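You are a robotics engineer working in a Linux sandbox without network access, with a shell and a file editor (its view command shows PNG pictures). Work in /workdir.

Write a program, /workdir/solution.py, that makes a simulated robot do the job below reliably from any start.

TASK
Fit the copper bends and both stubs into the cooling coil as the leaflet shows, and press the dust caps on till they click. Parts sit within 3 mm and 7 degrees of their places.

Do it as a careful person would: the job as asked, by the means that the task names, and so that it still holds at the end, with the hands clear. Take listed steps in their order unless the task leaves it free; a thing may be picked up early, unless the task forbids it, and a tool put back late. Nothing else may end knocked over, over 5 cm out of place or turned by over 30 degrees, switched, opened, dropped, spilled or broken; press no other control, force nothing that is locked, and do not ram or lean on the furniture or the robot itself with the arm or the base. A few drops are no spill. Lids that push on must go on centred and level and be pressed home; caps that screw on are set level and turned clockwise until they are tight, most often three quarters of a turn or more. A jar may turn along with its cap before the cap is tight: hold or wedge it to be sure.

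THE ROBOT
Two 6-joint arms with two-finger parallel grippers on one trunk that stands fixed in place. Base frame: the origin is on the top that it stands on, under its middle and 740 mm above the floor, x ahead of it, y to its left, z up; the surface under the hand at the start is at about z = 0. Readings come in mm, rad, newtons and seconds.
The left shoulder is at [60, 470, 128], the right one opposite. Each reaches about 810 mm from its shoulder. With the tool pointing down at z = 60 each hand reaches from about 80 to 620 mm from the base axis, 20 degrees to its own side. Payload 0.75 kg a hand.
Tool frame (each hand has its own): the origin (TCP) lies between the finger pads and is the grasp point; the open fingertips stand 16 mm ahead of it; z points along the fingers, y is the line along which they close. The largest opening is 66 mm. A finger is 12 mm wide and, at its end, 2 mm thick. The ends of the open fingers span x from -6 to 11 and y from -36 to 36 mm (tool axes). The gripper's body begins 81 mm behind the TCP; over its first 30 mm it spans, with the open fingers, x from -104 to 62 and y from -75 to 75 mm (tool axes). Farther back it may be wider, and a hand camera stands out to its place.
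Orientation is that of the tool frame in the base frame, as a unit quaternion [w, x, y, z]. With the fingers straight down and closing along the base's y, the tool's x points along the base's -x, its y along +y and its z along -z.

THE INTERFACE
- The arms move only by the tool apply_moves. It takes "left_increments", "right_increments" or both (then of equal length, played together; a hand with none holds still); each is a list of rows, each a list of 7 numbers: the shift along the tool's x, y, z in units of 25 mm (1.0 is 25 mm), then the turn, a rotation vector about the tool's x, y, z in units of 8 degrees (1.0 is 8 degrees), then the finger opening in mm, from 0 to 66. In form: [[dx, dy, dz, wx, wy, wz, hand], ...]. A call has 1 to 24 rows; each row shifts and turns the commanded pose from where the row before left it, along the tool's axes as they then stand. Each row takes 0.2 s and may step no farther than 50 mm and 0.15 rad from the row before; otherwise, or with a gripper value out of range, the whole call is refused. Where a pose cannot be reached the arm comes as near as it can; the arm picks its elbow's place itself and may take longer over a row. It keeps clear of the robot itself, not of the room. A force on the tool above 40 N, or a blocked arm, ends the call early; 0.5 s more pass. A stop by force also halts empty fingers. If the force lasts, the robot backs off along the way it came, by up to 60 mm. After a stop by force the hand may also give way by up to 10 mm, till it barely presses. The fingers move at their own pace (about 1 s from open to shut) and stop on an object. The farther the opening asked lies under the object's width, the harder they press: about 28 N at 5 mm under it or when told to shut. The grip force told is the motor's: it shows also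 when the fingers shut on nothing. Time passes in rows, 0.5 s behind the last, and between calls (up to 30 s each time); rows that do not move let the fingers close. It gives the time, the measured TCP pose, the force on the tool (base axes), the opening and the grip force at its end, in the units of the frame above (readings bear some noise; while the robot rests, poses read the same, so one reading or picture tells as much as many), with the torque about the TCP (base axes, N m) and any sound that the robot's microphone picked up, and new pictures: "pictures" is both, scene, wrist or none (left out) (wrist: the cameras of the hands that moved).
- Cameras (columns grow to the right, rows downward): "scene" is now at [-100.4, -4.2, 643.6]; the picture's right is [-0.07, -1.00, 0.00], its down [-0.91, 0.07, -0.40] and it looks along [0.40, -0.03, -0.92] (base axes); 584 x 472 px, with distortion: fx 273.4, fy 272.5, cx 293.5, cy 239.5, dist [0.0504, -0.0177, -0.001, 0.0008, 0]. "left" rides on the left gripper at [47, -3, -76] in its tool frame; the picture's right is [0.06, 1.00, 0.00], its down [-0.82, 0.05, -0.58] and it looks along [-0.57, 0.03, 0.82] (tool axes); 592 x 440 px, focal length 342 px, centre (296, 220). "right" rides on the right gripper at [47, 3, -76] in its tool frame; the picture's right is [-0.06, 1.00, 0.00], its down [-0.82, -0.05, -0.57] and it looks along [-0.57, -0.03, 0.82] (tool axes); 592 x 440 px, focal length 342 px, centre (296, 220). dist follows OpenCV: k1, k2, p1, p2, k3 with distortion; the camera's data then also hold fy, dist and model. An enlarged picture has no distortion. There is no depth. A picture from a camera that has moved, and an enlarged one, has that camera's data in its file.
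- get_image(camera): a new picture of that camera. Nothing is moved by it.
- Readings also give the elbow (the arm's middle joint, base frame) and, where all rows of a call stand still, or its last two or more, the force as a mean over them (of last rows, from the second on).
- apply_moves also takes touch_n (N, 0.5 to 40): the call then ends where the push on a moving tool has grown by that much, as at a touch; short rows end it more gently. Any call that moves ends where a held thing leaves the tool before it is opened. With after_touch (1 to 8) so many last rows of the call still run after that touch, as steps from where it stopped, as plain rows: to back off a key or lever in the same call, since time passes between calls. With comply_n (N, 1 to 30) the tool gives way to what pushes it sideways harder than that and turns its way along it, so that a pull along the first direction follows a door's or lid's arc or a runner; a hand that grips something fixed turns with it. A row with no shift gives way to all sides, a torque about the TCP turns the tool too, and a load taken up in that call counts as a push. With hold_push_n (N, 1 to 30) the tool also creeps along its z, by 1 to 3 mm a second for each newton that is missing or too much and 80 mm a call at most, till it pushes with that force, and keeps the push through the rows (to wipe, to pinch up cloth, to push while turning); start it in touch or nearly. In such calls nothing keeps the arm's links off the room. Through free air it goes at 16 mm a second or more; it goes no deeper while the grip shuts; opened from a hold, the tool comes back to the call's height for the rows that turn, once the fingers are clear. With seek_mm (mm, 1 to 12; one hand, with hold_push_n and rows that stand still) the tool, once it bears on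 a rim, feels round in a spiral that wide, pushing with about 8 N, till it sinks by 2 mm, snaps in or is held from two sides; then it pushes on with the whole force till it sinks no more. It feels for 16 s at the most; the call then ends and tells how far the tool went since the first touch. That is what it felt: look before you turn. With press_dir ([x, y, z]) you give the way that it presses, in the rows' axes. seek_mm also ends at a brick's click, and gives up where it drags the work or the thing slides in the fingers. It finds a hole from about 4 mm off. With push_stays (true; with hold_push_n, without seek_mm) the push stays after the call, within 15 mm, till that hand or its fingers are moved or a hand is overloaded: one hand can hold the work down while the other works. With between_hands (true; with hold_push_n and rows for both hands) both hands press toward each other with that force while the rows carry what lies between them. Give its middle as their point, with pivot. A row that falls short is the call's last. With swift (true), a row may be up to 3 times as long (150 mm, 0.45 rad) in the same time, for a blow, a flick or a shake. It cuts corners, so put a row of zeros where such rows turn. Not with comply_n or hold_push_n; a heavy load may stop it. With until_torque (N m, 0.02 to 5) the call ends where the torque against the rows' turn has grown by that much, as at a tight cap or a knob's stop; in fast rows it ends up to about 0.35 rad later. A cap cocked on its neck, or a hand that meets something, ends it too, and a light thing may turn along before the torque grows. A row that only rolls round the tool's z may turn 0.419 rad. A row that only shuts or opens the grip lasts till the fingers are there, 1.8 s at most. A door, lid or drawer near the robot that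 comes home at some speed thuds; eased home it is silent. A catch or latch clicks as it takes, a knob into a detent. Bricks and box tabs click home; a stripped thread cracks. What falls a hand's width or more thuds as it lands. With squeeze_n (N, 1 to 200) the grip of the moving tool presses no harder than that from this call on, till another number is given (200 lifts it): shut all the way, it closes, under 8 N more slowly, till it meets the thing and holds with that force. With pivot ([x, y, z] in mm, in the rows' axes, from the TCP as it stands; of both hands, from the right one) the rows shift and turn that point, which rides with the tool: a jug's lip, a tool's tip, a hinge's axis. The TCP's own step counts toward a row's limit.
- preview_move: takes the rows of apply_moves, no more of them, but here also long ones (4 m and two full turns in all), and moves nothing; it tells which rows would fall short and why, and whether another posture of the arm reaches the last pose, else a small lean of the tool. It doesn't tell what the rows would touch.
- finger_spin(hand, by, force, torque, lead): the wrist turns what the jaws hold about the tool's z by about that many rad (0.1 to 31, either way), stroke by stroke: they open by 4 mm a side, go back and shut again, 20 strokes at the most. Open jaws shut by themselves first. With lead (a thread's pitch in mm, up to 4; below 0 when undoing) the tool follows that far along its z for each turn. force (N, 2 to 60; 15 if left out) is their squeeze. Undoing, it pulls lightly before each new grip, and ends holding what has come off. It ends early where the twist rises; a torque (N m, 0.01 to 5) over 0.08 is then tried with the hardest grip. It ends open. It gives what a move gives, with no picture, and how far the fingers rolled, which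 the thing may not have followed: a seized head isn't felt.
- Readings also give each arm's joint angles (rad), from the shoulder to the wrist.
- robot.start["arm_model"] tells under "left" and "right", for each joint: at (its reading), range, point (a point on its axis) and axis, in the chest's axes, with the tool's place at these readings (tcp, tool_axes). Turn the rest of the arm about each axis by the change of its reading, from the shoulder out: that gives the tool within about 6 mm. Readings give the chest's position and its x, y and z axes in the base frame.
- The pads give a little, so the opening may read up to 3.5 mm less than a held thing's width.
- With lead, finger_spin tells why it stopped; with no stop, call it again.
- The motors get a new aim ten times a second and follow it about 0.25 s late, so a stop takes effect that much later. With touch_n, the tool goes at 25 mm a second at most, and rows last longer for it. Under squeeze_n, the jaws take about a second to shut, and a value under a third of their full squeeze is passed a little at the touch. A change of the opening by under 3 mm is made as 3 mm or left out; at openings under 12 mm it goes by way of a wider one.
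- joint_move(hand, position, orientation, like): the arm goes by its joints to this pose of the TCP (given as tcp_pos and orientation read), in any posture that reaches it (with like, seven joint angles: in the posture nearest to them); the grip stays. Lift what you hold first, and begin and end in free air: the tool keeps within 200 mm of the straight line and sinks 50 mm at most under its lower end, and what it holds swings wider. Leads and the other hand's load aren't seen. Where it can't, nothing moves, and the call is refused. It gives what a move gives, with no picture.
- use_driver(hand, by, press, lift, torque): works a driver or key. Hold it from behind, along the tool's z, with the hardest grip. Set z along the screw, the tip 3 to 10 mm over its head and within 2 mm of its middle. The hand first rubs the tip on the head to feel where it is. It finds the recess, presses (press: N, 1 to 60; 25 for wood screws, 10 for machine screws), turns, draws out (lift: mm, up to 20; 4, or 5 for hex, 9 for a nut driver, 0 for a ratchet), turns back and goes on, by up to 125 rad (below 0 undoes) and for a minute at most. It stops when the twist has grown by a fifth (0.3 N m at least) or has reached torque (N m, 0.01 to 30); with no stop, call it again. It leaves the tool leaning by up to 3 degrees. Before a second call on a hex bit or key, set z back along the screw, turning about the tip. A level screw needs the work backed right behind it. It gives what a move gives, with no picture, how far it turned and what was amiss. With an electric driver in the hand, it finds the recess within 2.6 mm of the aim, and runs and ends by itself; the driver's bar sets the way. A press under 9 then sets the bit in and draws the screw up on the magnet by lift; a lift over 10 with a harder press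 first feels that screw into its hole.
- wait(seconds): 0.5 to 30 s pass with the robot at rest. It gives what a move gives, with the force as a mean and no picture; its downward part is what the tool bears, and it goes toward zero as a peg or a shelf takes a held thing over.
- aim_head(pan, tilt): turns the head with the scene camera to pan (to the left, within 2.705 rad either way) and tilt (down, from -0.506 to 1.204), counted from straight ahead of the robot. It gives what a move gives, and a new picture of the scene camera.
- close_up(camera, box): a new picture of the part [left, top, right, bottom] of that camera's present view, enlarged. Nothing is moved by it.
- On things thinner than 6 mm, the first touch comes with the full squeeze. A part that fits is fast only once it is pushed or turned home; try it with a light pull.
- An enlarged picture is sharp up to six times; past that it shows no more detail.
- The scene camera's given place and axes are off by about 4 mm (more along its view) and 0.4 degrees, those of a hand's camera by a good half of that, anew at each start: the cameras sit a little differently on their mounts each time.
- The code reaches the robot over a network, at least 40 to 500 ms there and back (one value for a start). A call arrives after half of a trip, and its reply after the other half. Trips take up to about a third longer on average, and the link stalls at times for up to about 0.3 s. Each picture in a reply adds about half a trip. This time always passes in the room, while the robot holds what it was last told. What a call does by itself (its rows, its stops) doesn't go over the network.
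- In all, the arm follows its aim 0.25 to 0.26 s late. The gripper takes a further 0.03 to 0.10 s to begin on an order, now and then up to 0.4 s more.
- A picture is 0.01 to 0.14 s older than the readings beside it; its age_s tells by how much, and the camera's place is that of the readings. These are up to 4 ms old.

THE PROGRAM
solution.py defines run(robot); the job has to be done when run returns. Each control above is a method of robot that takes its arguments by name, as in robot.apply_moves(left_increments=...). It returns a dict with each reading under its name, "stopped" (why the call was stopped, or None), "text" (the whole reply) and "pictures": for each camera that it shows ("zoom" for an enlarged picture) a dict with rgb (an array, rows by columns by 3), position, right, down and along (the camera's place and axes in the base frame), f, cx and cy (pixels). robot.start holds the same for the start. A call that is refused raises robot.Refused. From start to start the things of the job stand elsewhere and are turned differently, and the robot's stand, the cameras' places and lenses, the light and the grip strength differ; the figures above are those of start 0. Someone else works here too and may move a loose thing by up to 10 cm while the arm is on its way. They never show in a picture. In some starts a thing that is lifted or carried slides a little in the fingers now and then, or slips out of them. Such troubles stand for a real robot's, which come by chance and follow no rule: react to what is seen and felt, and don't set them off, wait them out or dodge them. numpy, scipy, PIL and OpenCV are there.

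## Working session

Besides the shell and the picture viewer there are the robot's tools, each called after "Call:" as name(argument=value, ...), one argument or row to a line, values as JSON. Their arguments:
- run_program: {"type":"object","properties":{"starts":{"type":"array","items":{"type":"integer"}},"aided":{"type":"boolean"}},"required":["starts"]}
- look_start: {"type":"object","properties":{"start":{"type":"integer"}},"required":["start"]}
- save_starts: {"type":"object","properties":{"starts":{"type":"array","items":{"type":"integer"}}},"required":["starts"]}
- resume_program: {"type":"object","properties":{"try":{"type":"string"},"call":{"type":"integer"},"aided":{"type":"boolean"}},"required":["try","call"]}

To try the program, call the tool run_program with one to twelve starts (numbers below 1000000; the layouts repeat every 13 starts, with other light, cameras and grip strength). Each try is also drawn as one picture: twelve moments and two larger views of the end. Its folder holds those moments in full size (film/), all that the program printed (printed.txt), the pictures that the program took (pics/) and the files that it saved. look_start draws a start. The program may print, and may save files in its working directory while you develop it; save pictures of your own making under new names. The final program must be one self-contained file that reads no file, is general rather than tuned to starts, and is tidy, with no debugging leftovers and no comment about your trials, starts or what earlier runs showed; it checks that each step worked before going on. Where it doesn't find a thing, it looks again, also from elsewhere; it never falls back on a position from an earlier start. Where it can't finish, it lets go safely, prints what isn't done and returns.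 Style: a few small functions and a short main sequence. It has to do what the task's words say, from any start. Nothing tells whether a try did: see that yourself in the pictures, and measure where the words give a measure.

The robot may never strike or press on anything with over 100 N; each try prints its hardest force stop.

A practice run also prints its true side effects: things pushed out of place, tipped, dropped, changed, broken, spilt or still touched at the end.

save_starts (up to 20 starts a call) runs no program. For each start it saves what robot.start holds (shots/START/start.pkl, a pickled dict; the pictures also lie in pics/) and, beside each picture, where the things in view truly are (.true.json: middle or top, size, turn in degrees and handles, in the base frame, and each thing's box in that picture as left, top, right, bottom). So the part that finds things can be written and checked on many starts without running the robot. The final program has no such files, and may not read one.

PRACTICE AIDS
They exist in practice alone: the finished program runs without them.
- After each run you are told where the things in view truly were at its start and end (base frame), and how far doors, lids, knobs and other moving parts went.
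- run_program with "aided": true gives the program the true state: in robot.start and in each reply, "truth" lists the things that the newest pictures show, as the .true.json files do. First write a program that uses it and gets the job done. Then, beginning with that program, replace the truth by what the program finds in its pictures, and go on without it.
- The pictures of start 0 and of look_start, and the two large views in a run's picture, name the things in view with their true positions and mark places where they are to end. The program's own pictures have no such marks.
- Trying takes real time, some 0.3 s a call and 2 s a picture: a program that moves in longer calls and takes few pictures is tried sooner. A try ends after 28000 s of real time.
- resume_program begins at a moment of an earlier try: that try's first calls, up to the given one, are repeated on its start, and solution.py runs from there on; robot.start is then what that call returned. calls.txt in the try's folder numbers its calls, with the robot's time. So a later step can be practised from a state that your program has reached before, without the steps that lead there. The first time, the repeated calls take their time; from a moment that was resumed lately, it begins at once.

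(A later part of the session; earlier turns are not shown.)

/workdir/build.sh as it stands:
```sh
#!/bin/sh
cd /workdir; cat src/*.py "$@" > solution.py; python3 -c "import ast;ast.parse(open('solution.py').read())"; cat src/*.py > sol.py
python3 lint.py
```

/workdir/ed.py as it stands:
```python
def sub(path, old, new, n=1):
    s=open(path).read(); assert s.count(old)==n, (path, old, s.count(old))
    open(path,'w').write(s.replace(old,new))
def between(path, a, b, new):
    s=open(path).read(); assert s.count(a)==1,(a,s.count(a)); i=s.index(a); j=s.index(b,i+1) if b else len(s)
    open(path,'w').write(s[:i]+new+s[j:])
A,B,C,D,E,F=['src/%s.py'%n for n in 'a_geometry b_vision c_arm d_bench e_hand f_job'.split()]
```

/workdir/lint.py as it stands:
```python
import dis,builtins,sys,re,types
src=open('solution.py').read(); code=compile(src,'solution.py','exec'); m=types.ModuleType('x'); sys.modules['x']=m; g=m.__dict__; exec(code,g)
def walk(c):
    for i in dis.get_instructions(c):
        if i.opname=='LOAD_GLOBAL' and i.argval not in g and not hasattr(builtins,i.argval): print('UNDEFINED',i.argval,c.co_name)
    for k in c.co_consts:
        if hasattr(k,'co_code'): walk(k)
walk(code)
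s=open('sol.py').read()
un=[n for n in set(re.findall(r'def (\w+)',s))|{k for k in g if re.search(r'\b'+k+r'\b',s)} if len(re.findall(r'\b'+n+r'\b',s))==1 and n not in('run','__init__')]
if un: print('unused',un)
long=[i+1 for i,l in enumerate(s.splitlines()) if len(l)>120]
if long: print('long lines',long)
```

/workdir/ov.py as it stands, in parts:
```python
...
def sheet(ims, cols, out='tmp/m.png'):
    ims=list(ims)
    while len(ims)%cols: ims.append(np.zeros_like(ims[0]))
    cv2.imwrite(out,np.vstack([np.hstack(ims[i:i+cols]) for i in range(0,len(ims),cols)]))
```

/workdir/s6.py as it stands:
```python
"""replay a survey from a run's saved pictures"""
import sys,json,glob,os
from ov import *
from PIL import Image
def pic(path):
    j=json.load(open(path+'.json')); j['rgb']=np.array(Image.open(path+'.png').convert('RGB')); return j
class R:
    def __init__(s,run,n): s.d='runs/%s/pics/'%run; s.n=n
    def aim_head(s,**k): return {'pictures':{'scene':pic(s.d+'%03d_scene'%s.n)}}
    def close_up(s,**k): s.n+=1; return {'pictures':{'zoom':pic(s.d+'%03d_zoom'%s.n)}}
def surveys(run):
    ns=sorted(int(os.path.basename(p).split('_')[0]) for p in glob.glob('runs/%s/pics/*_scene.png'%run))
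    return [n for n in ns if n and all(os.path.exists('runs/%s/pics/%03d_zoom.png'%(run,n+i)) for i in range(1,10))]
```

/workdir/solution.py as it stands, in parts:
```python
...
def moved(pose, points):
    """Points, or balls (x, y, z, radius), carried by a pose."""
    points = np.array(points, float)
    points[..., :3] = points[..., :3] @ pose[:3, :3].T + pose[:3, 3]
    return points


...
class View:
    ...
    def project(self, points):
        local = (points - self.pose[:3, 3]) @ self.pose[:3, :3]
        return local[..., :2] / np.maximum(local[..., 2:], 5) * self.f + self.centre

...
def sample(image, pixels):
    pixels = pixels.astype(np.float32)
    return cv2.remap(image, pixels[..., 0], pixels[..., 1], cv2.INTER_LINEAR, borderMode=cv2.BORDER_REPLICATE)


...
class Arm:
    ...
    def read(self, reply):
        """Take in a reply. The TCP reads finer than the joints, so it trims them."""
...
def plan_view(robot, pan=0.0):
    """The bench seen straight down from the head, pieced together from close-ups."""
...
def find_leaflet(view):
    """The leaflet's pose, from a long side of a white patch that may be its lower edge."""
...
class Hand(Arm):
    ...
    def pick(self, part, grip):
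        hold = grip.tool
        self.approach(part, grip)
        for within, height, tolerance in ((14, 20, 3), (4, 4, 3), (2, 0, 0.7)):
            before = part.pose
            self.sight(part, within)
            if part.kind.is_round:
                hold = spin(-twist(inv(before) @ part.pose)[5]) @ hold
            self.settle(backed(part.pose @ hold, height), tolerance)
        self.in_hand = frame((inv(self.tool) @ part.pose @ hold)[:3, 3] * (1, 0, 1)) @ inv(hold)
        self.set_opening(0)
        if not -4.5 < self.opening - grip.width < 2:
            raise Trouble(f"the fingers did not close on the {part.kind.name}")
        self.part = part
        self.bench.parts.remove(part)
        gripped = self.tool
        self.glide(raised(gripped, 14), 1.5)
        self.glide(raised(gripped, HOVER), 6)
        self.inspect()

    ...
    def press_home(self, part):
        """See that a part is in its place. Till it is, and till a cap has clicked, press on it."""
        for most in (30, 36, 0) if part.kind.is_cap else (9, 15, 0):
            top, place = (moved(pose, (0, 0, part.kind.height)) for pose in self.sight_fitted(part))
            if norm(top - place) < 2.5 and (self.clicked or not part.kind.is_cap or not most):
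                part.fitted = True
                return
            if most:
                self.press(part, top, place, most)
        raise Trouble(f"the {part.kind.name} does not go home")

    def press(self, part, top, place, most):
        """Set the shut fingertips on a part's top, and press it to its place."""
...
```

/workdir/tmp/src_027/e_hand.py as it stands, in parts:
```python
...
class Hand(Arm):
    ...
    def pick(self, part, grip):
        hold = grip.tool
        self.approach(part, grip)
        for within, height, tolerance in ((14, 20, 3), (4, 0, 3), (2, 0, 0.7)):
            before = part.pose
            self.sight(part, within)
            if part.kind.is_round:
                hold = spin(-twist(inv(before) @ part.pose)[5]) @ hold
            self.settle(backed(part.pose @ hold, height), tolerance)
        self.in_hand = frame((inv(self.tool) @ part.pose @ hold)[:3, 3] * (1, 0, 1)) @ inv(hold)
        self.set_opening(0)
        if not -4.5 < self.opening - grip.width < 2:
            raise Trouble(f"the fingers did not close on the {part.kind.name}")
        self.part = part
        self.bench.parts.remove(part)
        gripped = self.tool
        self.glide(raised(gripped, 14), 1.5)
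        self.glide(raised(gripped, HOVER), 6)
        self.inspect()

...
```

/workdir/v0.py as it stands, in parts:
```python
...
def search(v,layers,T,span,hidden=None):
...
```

```bash
cd /workdir && python3 - <<'E'
from ed import *
if "(4, 0, 3)" in open(E).read(): sub(E,"((14, 20, 3), (4, 0, 3), (2, 0, 0.7))","((14, 20, 3), (4, 4, 3), (2, 0, 0.7))")
E
./build.sh && rm -rf tmp/src_028 && cp -r src tmp/src_028 && md5sum solution.py && wc -l solution.py && grep -nE "open\(|pickle|truth|TODO|debug|start [0-9]" solution.py; grep -n "print(" solution.py
```

```text
6af43d542697aa12580925af7544439a  solution.py
1498 solution.py
1492:            print(f"Looking again, because {trouble}.")
1498:    print("Not fitted: " + ", ".join(left) if left else "All parts are fitted.")
```

Call:
run_program(
  starts=[76,77,78,79,80,81,82,83,84,85,86,87],
  aided=false,
)

```text
start 76: the program ran to its end; ended at 1153 s after 620 calls; force stops 0; side effects: none; picture: runs/028_start76/film.png
truly, at the start (base frame, mm): narrow coil bend middle [340.0, 371.0, 35.0], turned -129.0 degrees; narrow coil bend middle [376.0, 342.0, 35.0], turned -129.0 degrees; narrow coil bend middle [412.0, 314.0, 35.0], turned -129.0 degrees; narrow coil bend middle [448.0, 285.0, 35.0], turned -129.0 degrees; narrow coil bend middle [207.0, -246.0, 35.0], turned -76.0 degrees; narrow coil bend middle [251.0, -234.0, 35.0], turned -76.0 degrees; wide coil bend middle [296.0, -223.0, 37.0], turned -76.0 degrees; inlet stub middle [328.0, 13.0, 36.0], turned -176.0 degrees; wide outlet stub middle [391.0, -10.0, 31.0], turned 104.0 degrees; red dust cap middle [331.0, -111.0, 9.0], turned 48.0 degrees; blue dust cap middle [407.0, -85.0, 9.0], turned -3.0 degrees; finned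 cooling coil middle [223.0, 74.0, 62.0], turned -90.0 degrees; drilled kitting block middle [274.0, -229.0, 10.0], turned 14.0 degrees; drilled kitting block middle [394.0, 328.0, 10.0], turned -39.0 degrees; leaflet middle [610.0, 54.0, 133.0], turned -91.0 degrees
truly, at the end (base frame, mm): narrow coil bend middle [201.0, 160.0, 139.0], turned 90.0 degrees; narrow coil bend middle [245.0, 141.0, 139.0], turned 90.0 degrees; narrow coil bend middle [201.0, 84.0, 139.0], turned 90.0 degrees; narrow coil bend middle [245.0, 64.0, 139.0], turned 90.0 degrees; narrow coil bend middle [245.0, -12.0, 139.0], turned -91.0 degrees; narrow coil bend middle [201.0, 7.0, 139.0], turned -90.0 degrees; wide coil bend middle [223.0, -59.0, 141.0], turned 156.0 degrees; inlet stub middle [201.0, 217.0, 148.0], turned -135.0 degrees; wide outlet stub middle [245.0, 197.0, 143.0], turned 134.0 degrees; red dust cap middle [201.0, 217.0, 181.0], turned 28.0 degrees; blue dust cap middle [245.0, 197.0, 171.0], turned 43.0 degrees; drilled kitting block middle [394.0, 328.0, 10.0], turned -38.0 degrees; drilled kitting block middle [273.0, -229.0, 10.0], turned 14.0 degrees
All parts are fitted.

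start 77: the program ran to its end; ended at 1193 s after 686 calls; force stops 0; side effects: none; picture: runs/028_start77/film.png
truly, at the start (base frame, mm): narrow coil bend middle [117.0, 305.0, 35.0], turned -84.0 degrees; narrow coil bend middle [162.0, 310.0, 35.0], turned -84.0 degrees; narrow coil bend middle [208.0, 314.0, 35.0], turned -84.0 degrees; narrow coil bend middle [254.0, 319.0, 35.0], turned -84.0 degrees; narrow coil bend middle [151.0, -227.0, 35.0], turned -89.0 degrees; narrow coil bend middle [197.0, -226.0, 35.0], turned -89.0 degrees; wide coil bend middle [243.0, -225.0, 37.0], turned -89.0 degrees; inlet stub middle [140.0, -336.0, 36.0], turned 141.0 degrees; wide outlet stub middle [42.0, -281.0, 31.0], turned -122.0 degrees; red dust cap middle [1.0, -253.0, 9.0], turned -159.0 degrees; blue dust cap middle [53.0, -92.0, 9.0], turned 90.0 degrees; finned cooling coil middle [173.0, 24.0, 62.0], turned -90.0 degrees; drilled kitting block middle [220.0, -226.0, 10.0], turned 1.0 degrees; leaflet middle [510.0, 9.0, 133.0], turned -81.0 degrees; drilled kitting block middle [185.0, 312.0, 10.0], turned 6.0 degrees
truly, at the end (base frame, mm): narrow coil bend middle [195.0, 14.0, 139.0], turned -90.0 degrees; narrow coil bend middle [151.0, 33.0, 139.0], turned -90.0 degrees; narrow coil bend middle [195.0, 90.0, 139.0], turned -90.0 degrees; narrow coil bend middle [151.0, 109.0, 139.0], turned -90.0 degrees; narrow coil bend middle [195.0, -61.0, 139.0], turned -90.0 degrees; narrow coil bend middle [151.0, -43.0, 139.0], turned -90.0 degrees; wide coil bend middle [173.0, -109.0, 141.0], turned -23.0 degrees; inlet stub middle [151.0, 166.0, 148.0], turned 103.0 degrees; wide outlet stub middle [195.0, 148.0, 143.0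], turned -30.0 degrees; red dust cap middle [151.0, 166.0, 181.0], turned -141.0 degrees; blue dust cap middle [195.0, 148.0, 171.0], turned 154.0 degrees; drilled kitting block middle [185.0, 312.0, 10.0], turned 6.0 degrees; drilled kitting block middle [220.0, -226.0, 10.0], turned 1.0 degrees
Looking again, because the red cap is not as it was seen.
All parts are fitted.

start 78: the program ran to its end; ended at 913 s after 592 calls; force stops 0; side effects: none; picture: runs/028_start78/film.png
truly, at the start (base frame, mm): narrow coil bend middle [80.0, 271.0, 35.0], turned -97.0 degrees; narrow coil bend middle [126.0, 265.0, 35.0], turned -97.0 degrees; narrow coil bend middle [172.0, 259.0, 35.0], turned -97.0 degrees; narrow coil bend middle [217.0, 253.0, 35.0], turned -97.0 degrees; narrow coil bend middle [54.0, -310.0, 35.0], turned -84.0 degrees; narrow coil bend middle [99.0, -305.0, 35.0], turned -84.0 degrees; wide coil bend middle [145.0, -301.0, 37.0], turned -84.0 degrees; inlet stub middle [252.0, -256.0, 36.0], turned 29.0 degrees; wide outlet stub middle [219.0, 56.0, 31.0], turned -86.0 degrees; red dust cap middle [211.0, -410.0, 9.0], turned 40.0 degrees; blue dust cap middle [240.0, -138.0, 9.0], turned 88.0 degrees; leaflet middle [440.0, -1.0, 133.0], turned -98.0 degrees; finned cooling coil middle [123.0, -26.0, 62.0], turned -90.0 degrees; drilled kitting block middle [122.0, -303.0, 10.0], turned 6.0 degrees; drilled kitting block middle [149.0, 262.0, 10.0], turned -7.0 degrees
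truly, at the end (base frame, mm): narrow coil bend middle [101.0, 59.0, 139.0], turned -90.0 degrees; narrow coil bend middle [145.0, 40.0, 139.0], turned -90.0 degrees; narrow coil bend middle [101.0, -17.0, 139.0], turned -90.0 degrees; narrow coil bend middle [145.0, -35.0, 139.0], turned -90.0 degrees; narrow coil bend middle [145.0, -112.0, 139.0], turned -90.0 degrees; narrow coil bend middle [101.0, -92.0, 139.0], turned -90.0 degrees; wide coil bend middle [123.0, -159.0, 141.0], turned -23.0 degrees; inlet stub middle [101.0, 117.0, 148.0], turned 75.0 degrees; wide outlet stub middle [145.0, 98.0, 143.0], turned -112.0 degrees; red dust cap middle [101.0, 117.0, 181.0], turned 101.0 degrees; blue dust cap middle [145.0, 98.0, 171.0], turned 34.0 degrees; drilled kitting block middle [122.0, -302.0, 10.0], turned 5.0 degrees; drilled kitting block middle [149.0, 262.0, 10.0], turned -7.0 degrees
All parts are fitted.

start 79: the program ran to its end; ended at 885 s after 565 calls; force stops 0; side effects: none; picture: runs/028_start79/film.png
truly, at the start (base frame, mm): narrow coil bend middle [118.0, -246.0, 35.0], turned 114.0 degrees; narrow coil bend middle [76.0, -265.0, 35.0], turned 114.0 degrees; narrow coil bend middle [34.0, -284.0, 35.0], turned 114.0 degrees; narrow coil bend middle [-8.0, -302.0, 35.0], turned 114.0 degrees; narrow coil bend middle [175.0, 257.0, 35.0], turned 86.0 degrees; narrow coil bend middle [129.0, 260.0, 35.0], turned 86.0 degrees; wide coil bend middle [83.0, 264.0, 37.0], turned 86.0 degrees; inlet stub middle [304.0, 310.0, 36.0], turned -166.0 degrees; wide outlet stub middle [110.0, 158.0, 31.0], turned 101.0 degrees; red dust cap middle [337.0, -4.0, 9.0], turned 114.0 degrees; blue dust cap middle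 [220.0, 396.0, 9.0], turned -59.0 degrees; drilled kitting block middle [106.0, 262.0, 10.0], turned 176.0 degrees; drilled kitting block middle [55.0, -274.0, 10.0], turned -156.0 degrees; finned cooling coil middle [227.0, -24.0, 62.0], turned 90.0 degrees
truly, at the end (base frame, mm): narrow coil bend middle [205.0, -15.0, 139.0], turned 90.0 degrees; narrow coil bend middle [249.0, -33.0, 139.0], turned 90.0 degrees; narrow coil bend middle [205.0, -90.0, 139.0], turned 90.0 degrees; narrow coil bend middle [249.0, -110.0, 139.0], turned 90.0 degrees; narrow coil bend middle [249.0, 42.0, 139.0], turned 90.0 degrees; narrow coil bend middle [205.0, 61.0, 139.0], turned 91.0 degrees; wide coil bend middle [227.0, 109.0, 141.0], turned 157.0 degrees; inlet stub middle [249.0, -166.0, 148.0], turned 149.0 degrees; wide outlet stub middle [205.0, -147.0, 143.0], turned 49.0 degrees; red dust cap middle [249.0, -166.0, 181.0], turned 35.0 degrees; blue dust cap middle [205.0, -147.0, 171.0], turned 173.0 degrees; drilled kitting block middle [106.0, 262.0, 10.0], turned 176.0 degrees; drilled kitting block middle [55.0, -274.0, 10.0], turned -156.0 degrees
All parts are fitted.

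start 80: the program ran to its end; ended at 1039 s after 617 calls; force stops 0; side effects: none; picture: runs/028_start80/film.png
truly, at the start (base frame, mm): narrow coil bend middle [226.0, 371.0, 35.0], turned -92.0 degrees; narrow coil bend middle [272.0, 369.0, 35.0], turned -92.0 degrees; narrow coil bend middle [318.0, 367.0, 35.0], turned -92.0 degrees; narrow coil bend middle [363.0, 365.0, 35.0], turned -92.0 degrees; narrow coil bend middle [104.0, -197.0, 35.0], turned -98.0 degrees; narrow coil bend middle [149.0, -203.0, 35.0], turned -98.0 degrees; wide coil bend middle [195.0, -209.0, 37.0], turned -98.0 degrees; inlet stub middle [337.0, 85.0, 36.0], turned 13.0 degrees; wide outlet stub middle [354.0, -124.0, 31.0], turned -25.0 degrees; red dust cap middle [389.0, -74.0, 9.0], turned 125.0 degrees; blue dust cap middle [157.0, -321.0, 9.0], turned 35.0 degrees; finned cooling coil middle [223.0, 74.0, 62.0], turned -90.0 degrees; leaflet middle [550.0, 201.0, 133.0], turned -91.0 degrees; drilled kitting block middle [172.0, -206.0, 10.0], turned -8.0 degrees; drilled kitting block middle [295.0, 368.0, 10.0], turned -2.0 degrees
truly, at the end (base frame, mm): narrow coil bend middle [201.0, 159.0, 139.0], turned 90.0 degrees; narrow coil bend middle [245.0, 140.0, 139.0], turned -90.0 degrees; narrow coil bend middle [201.0, 83.0, 139.0], turned -90.0 degrees; narrow coil bend middle [245.0, 64.0, 139.0], turned -90.0 degrees; narrow coil bend middle [201.0, 7.0, 139.0], turned -90.0 degrees; narrow coil bend middle [245.0, -11.0, 139.0], turned -90.0 degrees; wide coil bend middle [223.0, -59.0, 141.0], turned -23.0 degrees; inlet stub middle [201.0, 217.0, 148.0], turned 45.0 degrees; wide outlet stub middle [245.0, 198.0, 143.0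], turned -14.0 degrees; red dust cap middle [201.0, 217.0, 181.0], turned 134.0 degrees; blue dust cap middle [245.0, 198.0, 171.0], turned -107.0 degrees; drilled kitting block middle [294.0, 368.0, 10.0], turned -2.0 degrees; drilled kitting block middle [172.0, -209.0, 10.0], turned -7.0 degrees; leaflet middle [550.0, 201.0, 133.0], turned -91.0 degrees
All parts are fitted.

start 81: the program ran to its end; ended at 1105 s after 597 calls; force stops 0; side effects: none; picture: runs/028_start81/film.png
truly, at the start (base frame, mm): narrow coil bend middle [264.0, 353.0, 35.0], turned -79.0 degrees; narrow coil bend middle [309.0, 362.0, 35.0], turned -79.0 degrees; narrow coil bend middle [354.0, 371.0, 35.0], turned -79.0 degrees; narrow coil bend middle [399.0, 380.0, 35.0], turned -79.0 degrees; narrow coil bend middle [244.0, -199.0, 35.0], turned -99.0 degrees; narrow coil bend middle [290.0, -206.0, 35.0], turned -99.0 degrees; wide coil bend middle [335.0, -213.0, 37.0], turned -99.0 degrees; inlet stub middle [331.0, -90.0, 36.0], turned -4.0 degrees; wide outlet stub middle [390.0, 68.0, 31.0], turned -51.0 degrees; red dust cap middle [118.0, -207.0, 9.0], turned -42.0 degrees; blue dust cap middle [402.0, -120.0, 9.0], turned -145.0 degrees; finned cooling coil middle [223.0, 74.0, 62.0], turned -90.0 degrees; drilled kitting block middle [312.0, -210.0, 10.0], turned -9.0 degrees; drilled kitting block middle [331.0, 366.0, 10.0], turned 11.0 degrees; leaflet middle [567.0, 26.0, 133.0], turned -89.0 degrees
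truly, at the end (base frame, mm): narrow coil bend middle [245.0, 64.0, 139.0], turned -90.0 degrees; narrow coil bend middle [201.0, 83.0, 139.0], turned -90.0 degrees; narrow coil bend middle [245.0, 141.0, 139.0], turned -90.0 degrees; narrow coil bend middle [201.0, 159.0, 139.0], turned -90.0 degrees; narrow coil bend middle [201.0, 7.0, 139.0], turned -90.0 degrees; narrow coil bend middle [245.0, -11.0, 139.0], turned -90.0 degrees; wide coil bend middle [223.0, -59.0, 141.0], turned 157.0 degrees; inlet stub middle [201.0, 217.0, 148.0], turned -47.0 degrees; wide outlet stub middle [245.0, 198.0, 143.0], turned 27.0 degrees; red dust cap middle [201.0, 217.0, 181.0], turned 55.0 degrees; blue dust cap middle [245.0, 198.0, 171.0], turned -22.0 degrees; drilled kitting block middle [330.0, 367.0, 10.0], turned 11.0 degrees; drilled kitting block middle [310.0, -212.0, 10.0], turned -8.0 degrees
All parts are fitted.

start 82: the program ran to its end; ended at 1023 s after 572 calls; force stops 0; side effects: none; picture: runs/028_start82/film.png
truly, at the start (base frame, mm): narrow coil bend middle [223.0, 385.0, 35.0], turned -110.0 degrees; narrow coil bend middle [267.0, 370.0, 35.0], turned -110.0 degrees; narrow coil bend middle [310.0, 355.0, 35.0], turned -110.0 degrees; narrow coil bend middle [353.0, 339.0, 35.0], turned -110.0 degrees; narrow coil bend middle [192.0, -246.0, 35.0], turned -74.0 degrees; narrow coil bend middle [236.0, -234.0, 35.0], turned -74.0 degrees; wide coil bend middle [280.0, -221.0, 37.0], turned -74.0 degrees; inlet stub middle [366.0, -236.0, 36.0], turned -20.0 degrees; wide outlet stub middle [386.0, -57.0, 31.0], turned 71.0 degrees; red dust cap middle [488.0, -190.0, 9.0], turned 129.0 degrees; blue dust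 cap middle [322.0, -42.0, 9.0], turned 168.0 degrees; finned cooling coil middle [223.0, 74.0, 62.0], turned -90.0 degrees; drilled kitting block middle [258.0, -228.0, 10.0], turned 16.0 degrees; leaflet middle [537.0, 101.0, 133.0], turned -97.0 degrees; drilled kitting block middle [288.0, 362.0, 10.0], turned -20.0 degrees
truly, at the end (base frame, mm): narrow coil bend middle [201.0, 160.0, 139.0], turned 90.0 degrees; narrow coil bend middle [245.0, 140.0, 139.0], turned -91.0 degrees; narrow coil bend middle [201.0, 83.0, 139.0], turned -90.0 degrees; narrow coil bend middle [245.0, 64.0, 139.0], turned -90.0 degrees; narrow coil bend middle [245.0, -12.0, 139.0], turned -90.0 degrees; narrow coil bend middle [201.0, 8.0, 139.0], turned -90.0 degrees; wide coil bend middle [223.0, -59.0, 141.0], turned 157.0 degrees; inlet stub middle [201.0, 217.0, 148.0], turned 14.0 degrees; wide outlet stub middle [245.0, 198.0, 143.0], turned -22.0 degrees; red dust cap middle [201.0, 217.0, 181.0], turned -163.0 degrees; blue dust cap middle [245.0, 198.0, 171.0], turned -105.0 degrees; drilled kitting block middle [288.0, 362.0, 10.0], turned -20.0 degrees; drilled kitting block middle [258.0, -228.0, 10.0], turned 16.0 degrees
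All parts are fitted.

start 83: the program ran to its end; ended at 1075 s after 547 calls; force stops 0; side effects: none; picture: runs/028_start83/film.png
truly, at the start (base frame, mm): narrow coil bend middle [233.0, 368.0, 35.0], turned -72.0 degrees; narrow coil bend middle [277.0, 382.0, 35.0], turned -72.0 degrees; narrow coil bend middle [321.0, 396.0, 35.0], turned -72.0 degrees; narrow coil bend middle [365.0, 410.0, 35.0], turned -72.0 degrees; narrow coil bend middle [329.0, -179.0, 35.0], turned -91.0 degrees; narrow coil bend middle [375.0, -180.0, 35.0], turned -91.0 degrees; wide coil bend middle [420.0, -181.0, 37.0], turned -91.0 degrees; inlet stub middle [183.0, -173.0, 36.0], turned 140.0 degrees; wide outlet stub middle [396.0, 121.0, 31.0], turned 173.0 degrees; red dust cap middle [157.0, -4.0, 9.0], turned -173.0 degrees; blue dust cap middle [272.0, -219.0, 9.0], turned 119.0 degrees; finned cooling coil middle [273.0, 74.0, 62.0], turned -90.0 degrees; drilled kitting block middle [398.0, -181.0, 10.0], turned -1.0 degrees; drilled kitting block middle [299.0, 389.0, 10.0], turned 18.0 degrees; leaflet middle [641.0, 156.0, 133.0], turned -91.0 degrees
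truly, at the end (base frame, mm): narrow coil bend middle [295.0, 64.0, 139.0], turned -90.0 degrees; narrow coil bend middle [251.0, 83.0, 139.0], turned -90.0 degrees; narrow coil bend middle [295.0, 140.0, 139.0], turned -90.0 degrees; narrow coil bend middle [251.0, 160.0, 139.0], turned -90.0 degrees; narrow coil bend middle [251.0, 8.0, 139.0], turned -90.0 degrees; narrow coil bend middle [295.0, -11.0, 139.0], turned -90.0 degrees; wide coil bend middle [273.0, -59.0, 141.0], turned 157.0 degrees; inlet stub middle [251.0, 216.0, 148.0], turned 123.0 degrees; wide outlet stub middle [295.0, 197.0, 143.0], turned -99.0 degrees; red dust cap middle [251.0, 216.0, 181.0], turned -180.0 degrees; blue dust cap middle [295.0, 197.0, 171.0], turned -177.0 degrees; drilled kitting block middle [298.0, 390.0, 10.0], turned 18.0 degrees; drilled kitting block middle [393.0, -183.0, 10.0], turned -1.0 degrees; seal carton middle [198.0, -820.0, 9.0], turned -98.0 degrees
All parts are fitted.

start 84: the program ran to its end; ended at 1271 s after 609 calls; force stops 0; side effects: none; picture: runs/028_start84/film.png
truly, at the start (base frame, mm): narrow coil bend middle [192.0, 291.0, 35.0], turned -52.0 degrees; narrow coil bend middle [229.0, 319.0, 35.0], turned -52.0 degrees; narrow coil bend middle [265.0, 348.0, 35.0], turned -52.0 degrees; narrow coil bend middle [301.0, 376.0, 35.0], turned -52.0 degrees; narrow coil bend middle [129.0, -247.0, 35.0], turned -85.0 degrees; narrow coil bend middle [174.0, -243.0, 35.0], turned -85.0 degrees; wide coil bend middle [220.0, -239.0, 37.0], turned -85.0 degrees; inlet stub middle [370.0, -236.0, 36.0], turned 95.0 degrees; wide outlet stub middle [427.0, -43.0, 31.0], turned 93.0 degrees; red dust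 cap middle [512.0, -133.0, 9.0], turned 9.0 degrees; blue dust cap middle [548.0, -224.0, 9.0], turned -9.0 degrees; finned cooling coil middle [273.0, 24.0, 62.0], turned -90.0 degrees; drilled kitting block middle [247.0, 334.0, 10.0], turned 38.0 degrees; drilled kitting block middle [197.0, -241.0, 10.0], turned 5.0 degrees; leaflet middle [657.0, 135.0, 133.0], turned -88.0 degrees
truly, at the end (base frame, mm): narrow coil bend middle [295.0, 15.0, 139.0], turned -90.0 degrees; narrow coil bend middle [251.0, 33.0, 139.0], turned -90.0 degrees; narrow coil bend middle [295.0, 90.0, 139.0], turned -90.0 degrees; narrow coil bend middle [251.0, 110.0, 139.0], turned -90.0 degrees; narrow coil bend middle [295.0, -61.0, 139.0], turned -90.0 degrees; narrow coil bend middle [251.0, -42.0, 139.0], turned -90.0 degrees; wide coil bend middle [273.0, -109.0, 141.0], turned 157.0 degrees; inlet stub middle [251.0, 167.0, 148.0], turned 90.0 degrees; wide outlet stub middle [295.0, 148.0, 143.0], turned -2.0 degrees; red dust cap middle [251.0, 167.0, 181.0], turned 88.0 degrees; blue dust cap middle [295.0, 148.0, 171.0], turned 75.0 degrees; drilled kitting block middle [247.0, 334.0, 10.0], turned 38.0 degrees; drilled kitting block middle [196.0, -243.0, 10.0], turned 6.0 degrees
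All parts are fitted.

start 85: the program ran to its end; ended at 1095 s after 633 calls; force stops 0; side effects: none; picture: runs/028_start85/film.png
truly, at the start (base frame, mm): narrow coil bend middle [153.0, 348.0, 35.0], turned -91.0 degrees; narrow coil bend middle [199.0, 346.0, 35.0], turned -91.0 degrees; narrow coil bend middle [245.0, 345.0, 35.0], turned -91.0 degrees; narrow coil bend middle [291.0, 344.0, 35.0], turned -91.0 degrees; narrow coil bend middle [194.0, -191.0, 35.0], turned -90.0 degrees; narrow coil bend middle [240.0, -191.0, 35.0], turned -90.0 degrees; wide coil bend middle [286.0, -191.0, 37.0], turned -90.0 degrees; inlet stub middle [400.0, 127.0, 36.0], turned -66.0 degrees; wide outlet stub middle [346.0, -106.0, 31.0], turned 98.0 degrees; red dust cap middle [70.0, -286.0, 9.0], turned -69.0 degrees; blue dust cap middle [144.0, -229.0, 9.0], turned 167.0 degrees; finned cooling coil middle [223.0, 74.0, 62.0], turned -90.0 degrees; drilled kitting block middle [263.0, -191.0, 10.0], turned 0.0 degrees; leaflet middle [559.0, 30.0, 133.0], turned -81.0 degrees; drilled kitting block middle [222.0, 346.0, 10.0], turned -1.0 degrees
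truly, at the end (base frame, mm): narrow coil bend middle [201.0, 159.0, 139.0], turned -90.0 degrees; narrow coil bend middle [245.0, 141.0, 139.0], turned -90.0 degrees; narrow coil bend middle [201.0, 83.0, 139.0], turned -90.0 degrees; narrow coil bend middle [245.0, 64.0, 139.0], turned -90.0 degrees; narrow coil bend middle [245.0, -12.0, 139.0], turned -90.0 degrees; narrow coil bend middle [201.0, 7.0, 139.0], turned -90.0 degrees; wide coil bend middle [223.0, -59.0, 141.0], turned 157.0 degrees; inlet stub middle [201.0, 216.0, 148.0], turned -122.0 degrees; wide outlet stub middle [245.0, 197.0, 143.0], turned 106.0 degrees; red dust cap middle [201.0, 216.0, 181.0], turned 58.0 degrees; blue dust cap middle [245.0, 197.0, 171.0], turned -119.0 degrees; drilled kitting block middle [222.0, 346.0, 10.0], turned -1.0 degrees; drilled kitting block middle [262.0, -194.0, 10.0], turned 1.0 degrees
All parts are fitted.

start 86: the program ran to its end; ended at 1086 s after 577 calls; force stops 0; side effects: none; picture: runs/028_start86/film.png
truly, at the start (base frame, mm): narrow coil bend middle [271.0, 360.0, 35.0], turned -85.0 degrees; narrow coil bend middle [317.0, 364.0, 35.0], turned -85.0 degrees; narrow coil bend middle [363.0, 368.0, 35.0], turned -85.0 degrees; narrow coil bend middle [408.0, 373.0, 35.0], turned -85.0 degrees; narrow coil bend middle [165.0, -216.0, 35.0], turned -85.0 degrees; narrow coil bend middle [211.0, -212.0, 35.0], turned -85.0 degrees; wide coil bend middle [257.0, -208.0, 37.0], turned -85.0 degrees; inlet stub middle [322.0, -109.0, 36.0], turned -92.0 degrees; wide outlet stub middle [74.0, -72.0, 31.0], turned 37.0 degrees; red dust cap middle [359.0, -41.0, 9.0], turned 109.0 degrees; blue dust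 cap middle [228.0, -301.0, 9.0], turned 13.0 degrees; finned cooling coil middle [223.0, 74.0, 62.0], turned -90.0 degrees; drilled kitting block middle [234.0, -210.0, 10.0], turned 5.0 degrees; leaflet middle [563.0, 14.0, 133.0], turned -102.0 degrees; drilled kitting block middle [340.0, 366.0, 10.0], turned 5.0 degrees
truly, at the end (base frame, mm): narrow coil bend middle [245.0, 64.0, 139.0], turned -90.0 degrees; narrow coil bend middle [201.0, 84.0, 139.0], turned -91.0 degrees; narrow coil bend middle [245.0, 141.0, 139.0], turned -90.0 degrees; narrow coil bend middle [201.0, 159.0, 139.0], turned -90.0 degrees; narrow coil bend middle [245.0, -11.0, 139.0], turned -90.0 degrees; narrow coil bend middle [201.0, 8.0, 139.0], turned -90.0 degrees; wide coil bend middle [223.0, -59.0, 141.0], turned 157.0 degrees; inlet stub middle [201.0, 216.0, 148.0], turned 166.0 degrees; wide outlet stub middle [245.0, 198.0, 143.0], turned 179.0 degrees; red dust cap middle [201.0, 216.0, 181.0], turned 155.0 degrees; blue dust cap middle [245.0, 198.0, 171.0], turned 50.0 degrees; drilled kitting block middle [339.0, 366.0, 10.0], turned 5.0 degrees; drilled kitting block middle [234.0, -211.0, 10.0], turned 5.0 degrees
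All parts are fitted.

start 87: the program ran to its end; ended at 1147 s after 639 calls; force stops 0; side effects: none; picture: runs/028_start87/film.png
truly, at the start (base frame, mm): narrow coil bend middle [251.0, 346.0, 35.0], turned -63.0 degrees; narrow coil bend middle [293.0, 366.0, 35.0], turned -63.0 degrees; narrow coil bend middle [334.0, 387.0, 35.0], turned -63.0 degrees; narrow coil bend middle [375.0, 408.0, 35.0], turned -63.0 degrees; narrow coil bend middle [280.0, -180.0, 35.0], turned -88.0 degrees; narrow coil bend middle [326.0, -178.0, 35.0], turned -88.0 degrees; wide coil bend middle [372.0, -177.0, 37.0], turned -88.0 degrees; inlet stub middle [100.0, -147.0, 36.0], turned 137.0 degrees; wide outlet stub middle [174.0, -216.0, 31.0], turned 62.0 degrees; red dust cap middle [556.0, -116.0, 9.0], turned 68.0 degrees; blue dust cap middle [235.0, -294.0, 9.0], turned -17.0 degrees; finned cooling coil middle [273.0, 74.0, 62.0], turned -90.0 degrees; drilled kitting block middle [349.0, -178.0, 10.0], turned 2.0 degrees; leaflet middle [599.0, 153.0, 133.0], turned -94.0 degrees; drilled kitting block middle [313.0, 377.0, 10.0], turned 27.0 degrees
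truly, at the end (base frame, mm): narrow coil bend middle [295.0, 64.0, 139.0], turned -90.0 degrees; narrow coil bend middle [251.0, 84.0, 139.0], turned -89.0 degrees; narrow coil bend middle [295.0, 140.0, 139.0], turned -90.0 degrees; narrow coil bend middle [251.0, 159.0, 139.0], turned -90.0 degrees; narrow coil bend middle [295.0, -12.0, 139.0], turned -90.0 degrees; narrow coil bend middle [251.0, 8.0, 139.0], turned -90.0 degrees; wide coil bend middle [273.0, -59.0, 141.0], turned 157.0 degrees; inlet stub middle [251.0, 216.0, 148.0], turned 120.0 degrees; wide outlet stub middle [295.0, 197.0, 143.0], turned 134.0 degrees; red dust cap middle [251.0, 216.0, 181.0], turned -169.0 degrees; blue dust cap middle [295.0, 198.0, 171.0], turned 36.0 degrees; drilled kitting block middle [311.0, 377.0, 10.0], turned 27.0 degrees; drilled kitting block middle [349.0, -178.0, 10.0], turned 2.0 degrees
All parts are fitted.
```

```bash
cd /workdir; md5sum solution.py; ls runs/028_start77 runs/028_start77/film; tail -3 runs/028_start77/calls.txt | cut -c1-200; grep -c -i "snap" runs/028_start*/calls.txt | tr '\n' ' '
OMP_NUM_THREADS=1 python3 - <<'E'
from s6 import *
ims=[]
for run in ['027_start75']+['028_start%d'%i for i in range(76,88)]:
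    v=plan_view(R(run,surveys(run)[0])); p=find_leaflet(v)
    if p is None: print(run,'leaflet not in the plan view'); continue
    u,w=np.meshgrid(np.linspace(210,-210,480),np.linspace(1,0,340))
    pts=np.stack([148*w,u,5+260*w],-1)
    im=np.ascontiguousarray(sample(v.rgb,v.project(moved(p,pts))).clip(0,255).astype(np.uint8)[...,::-1])
    cv2.putText(im,run[-2:],(440,18),0,0.6,(0,0,255),2); ims.append(im)
sheet(ims,4)
E
```

```text
6af43d542697aa12580925af7544439a  solution.py
runs/028_start77:
calls.txt
film
film.png
pics
printed.txt
solution.py

runs/028_start77/film:
00_0s.png
01_32s.png
02_82s.png
03_145s.png
04_206s.png
05_287s.png
06_395s.png
07_549s.png
08_714s.png
09_876s.png
10_1030s.png
11_1193s.png
684 1187.9 s get_image
685 1188.1 s close_up
686 1193.0 s apply_moves
runs/028_start76/calls.txt:0 runs/028_start77/calls.txt:0 runs/028_start78/calls.txt:0 runs/028_start79/calls.txt:0 runs/028_start80/calls.txt:0 runs/028_start81/calls.txt:0 runs/028_start82/calls.txt:0 runs/028_start83/calls.txt:0 runs/028_start84/calls.txt:0 runs/028_start85/calls.txt:0 runs/028_start86/calls.txt:0 runs/028_start87/calls.txt:0 
```

View /workdir/tmp/m.png

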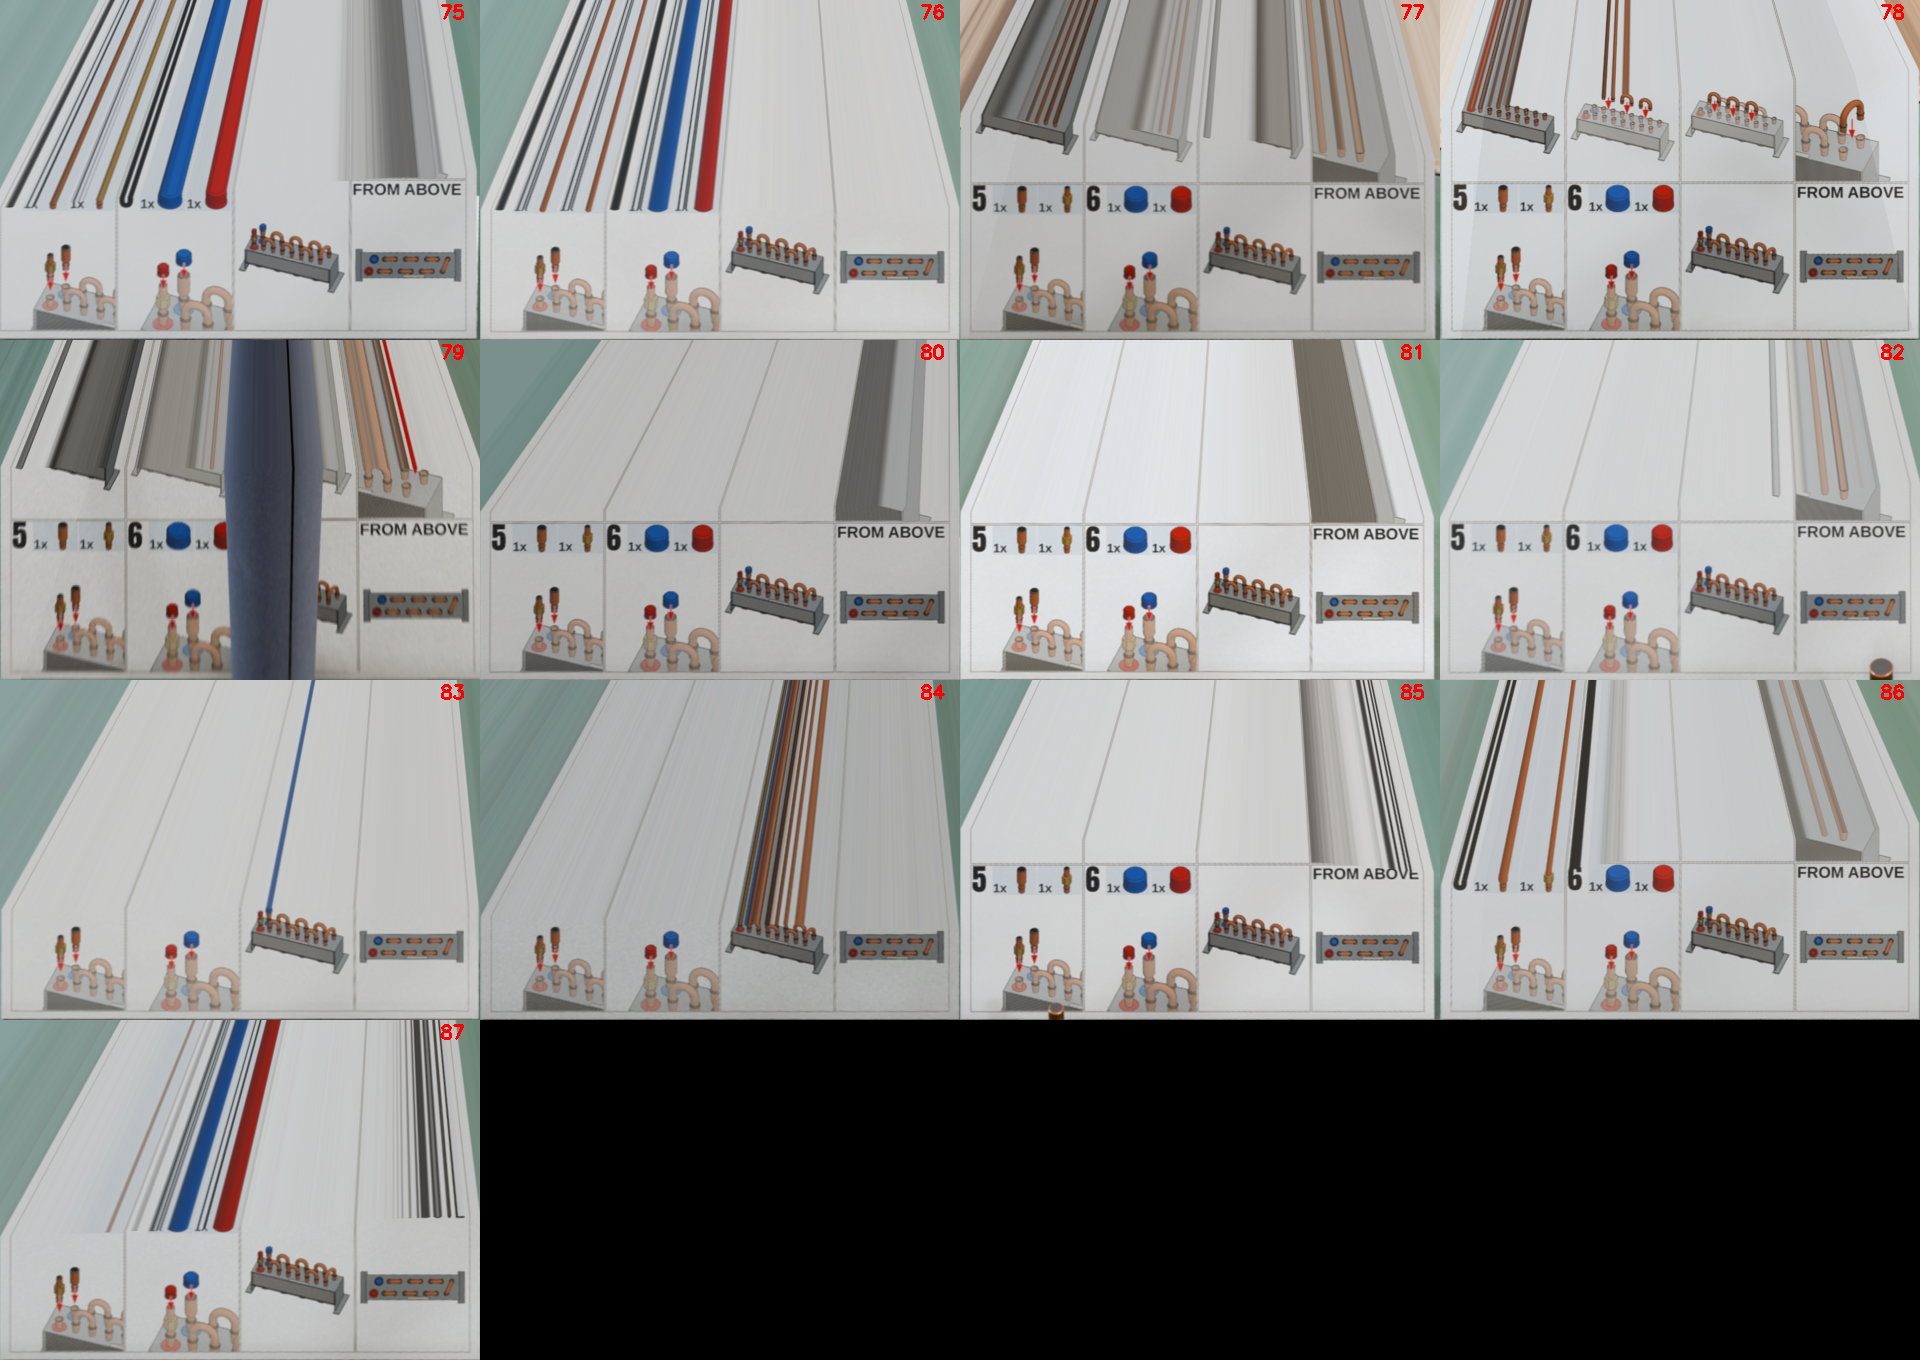

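View /workdir/runs/028_start77/film.png

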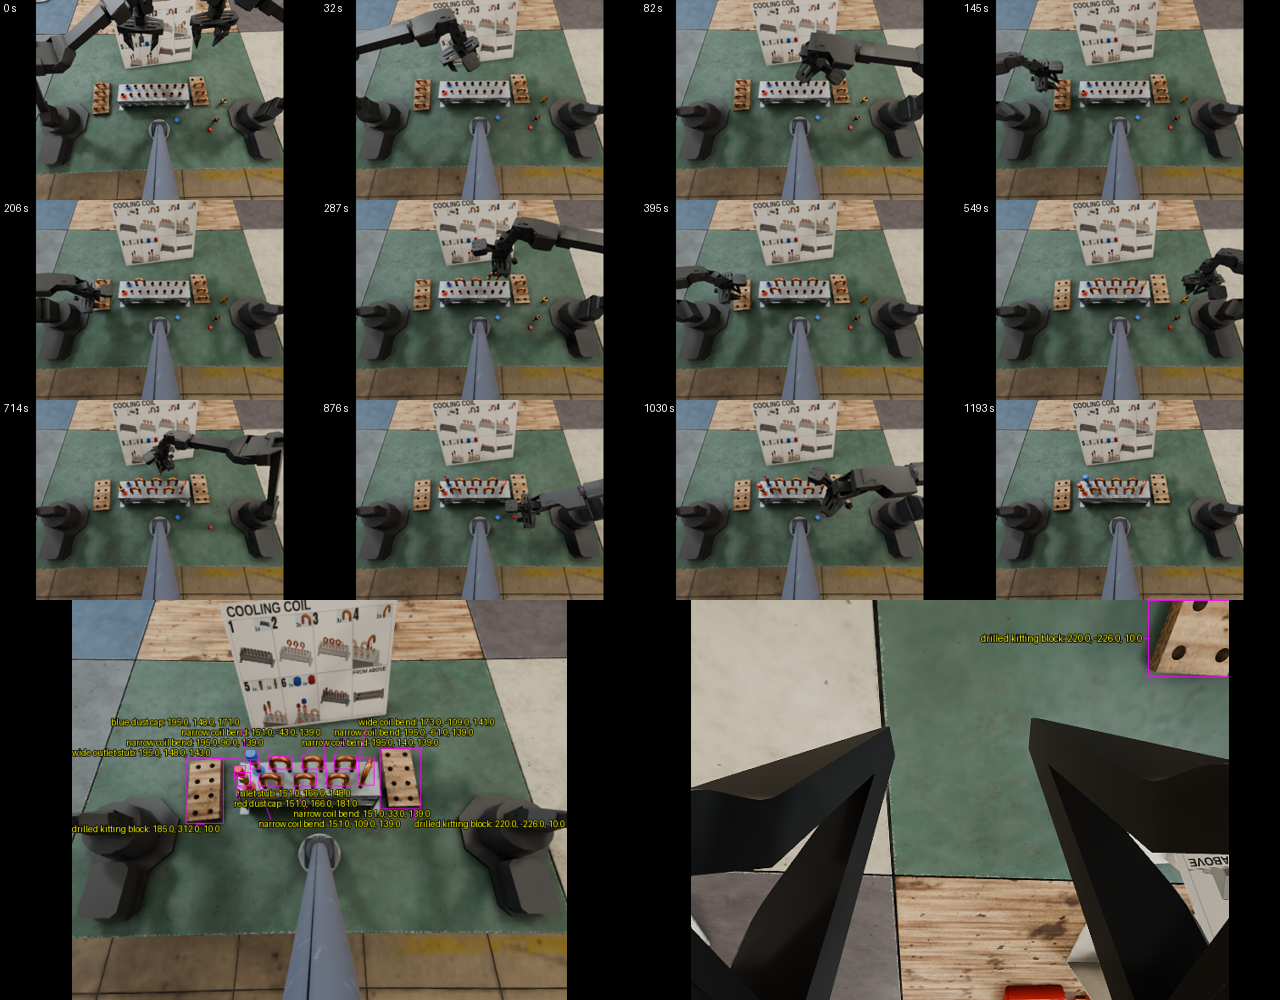

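```bash
cd /workdir && python3 - <<'E'
import glob,re
before,after=[],[]
for f in sorted(glob.glob('runs/027_*/log.txt')):
    snapped=False
    for l in open(f):
        if 'PICK' in l: snapped=False
        if 'heard: snap' in l: snapped=True
        m=re.search(r'sight_fitted (red|blue) cap [\d. ]+\[([^\]]*)\]',l)
        if m: (after if snapped else before).append(round(float(m.group(2).split()[2]),1))
print('before snap',sorted(before)); print('after snap',sorted(after))
E
cmp solution.py runs/028_start77/solution.py && echo "solution.py is the tested file"; cat runs/028_start*/printed.txt | sort | uniq -c
```

```text
before snap [0.2, 0.4, 0.5, 0.6, 0.6, 0.6, 0.6, 0.6, 0.6, 0.6, 0.7, 0.9, 0.9, 0.9, 0.9, 1.0, 1.0, 1.0, 1.0, 1.1, 1.1, 1.4, 1.4, 1.6]
after snap [-0.8, -0.7, -0.6, -0.5, -0.5, -0.5, -0.5, -0.4, -0.4, -0.3, -0.2, -0.2, -0.2, -0.2, -0.2, -0.1, -0.1, -0.1, -0.0, -0.0, 0.1, 0.1, 0.2, 0.3]
solution.py is the tested file
     12 All parts are fitted.
      1 Looking again, because the red cap is not as it was seen.
```

```bash
cd /workdir && python3 - <<'E'
from ed import *
if 'lacks_click' not in open(E).read():
    sub(E,'''            if norm(top - place) < 2.5 and (self.clicked or not part.kind.is_cap or not most):
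                part.fitted = True
''','''            lacks_click = part.kind.is_cap and not self.clicked
            if norm(top - place) < 2.5 and not (lacks_click and most):
                if lacks_click:
                    print(f"The {part.kind.name} is on, but it has not clicked under the hardest press.")
                part.fitted = True
''')
E
./build.sh && rm -rf tmp/src_029 && cp -r src tmp/src_029 && md5sum solution.py && grep -n -A15 "def press_home" solution.py
```

```text
8b1592035770debe9dd7670472fe3f1d  solution.py
1304:    def press_home(self, part):
1305-        """See that a part is in its place. Till it is, and till a cap has clicked, press on it."""
1306-        for most in (30, 36, 0) if part.kind.is_cap else (9, 15, 0):
1307-            top, place = (moved(pose, (0, 0, part.kind.height)) for pose in self.sight_fitted(part))
1308-            lacks_click = part.kind.is_cap and not self.clicked
1309-            if norm(top - place) < 2.5 and not (lacks_click and most):
1310-                if lacks_click:
1311-                    print(f"The {part.kind.name} is on, but it has not clicked under the hardest press.")
1312-                part.fitted = True
1313-                return
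1314-            if most:
1315-                self.press(part, top, place, most)
1316-        raise Trouble(f"the {part.kind.name} does not go home")
1317-
1318-    def press(self, part, top, place, most):
1319-        """Set the shut fingertips on a part's top, and press it to its place."""
```

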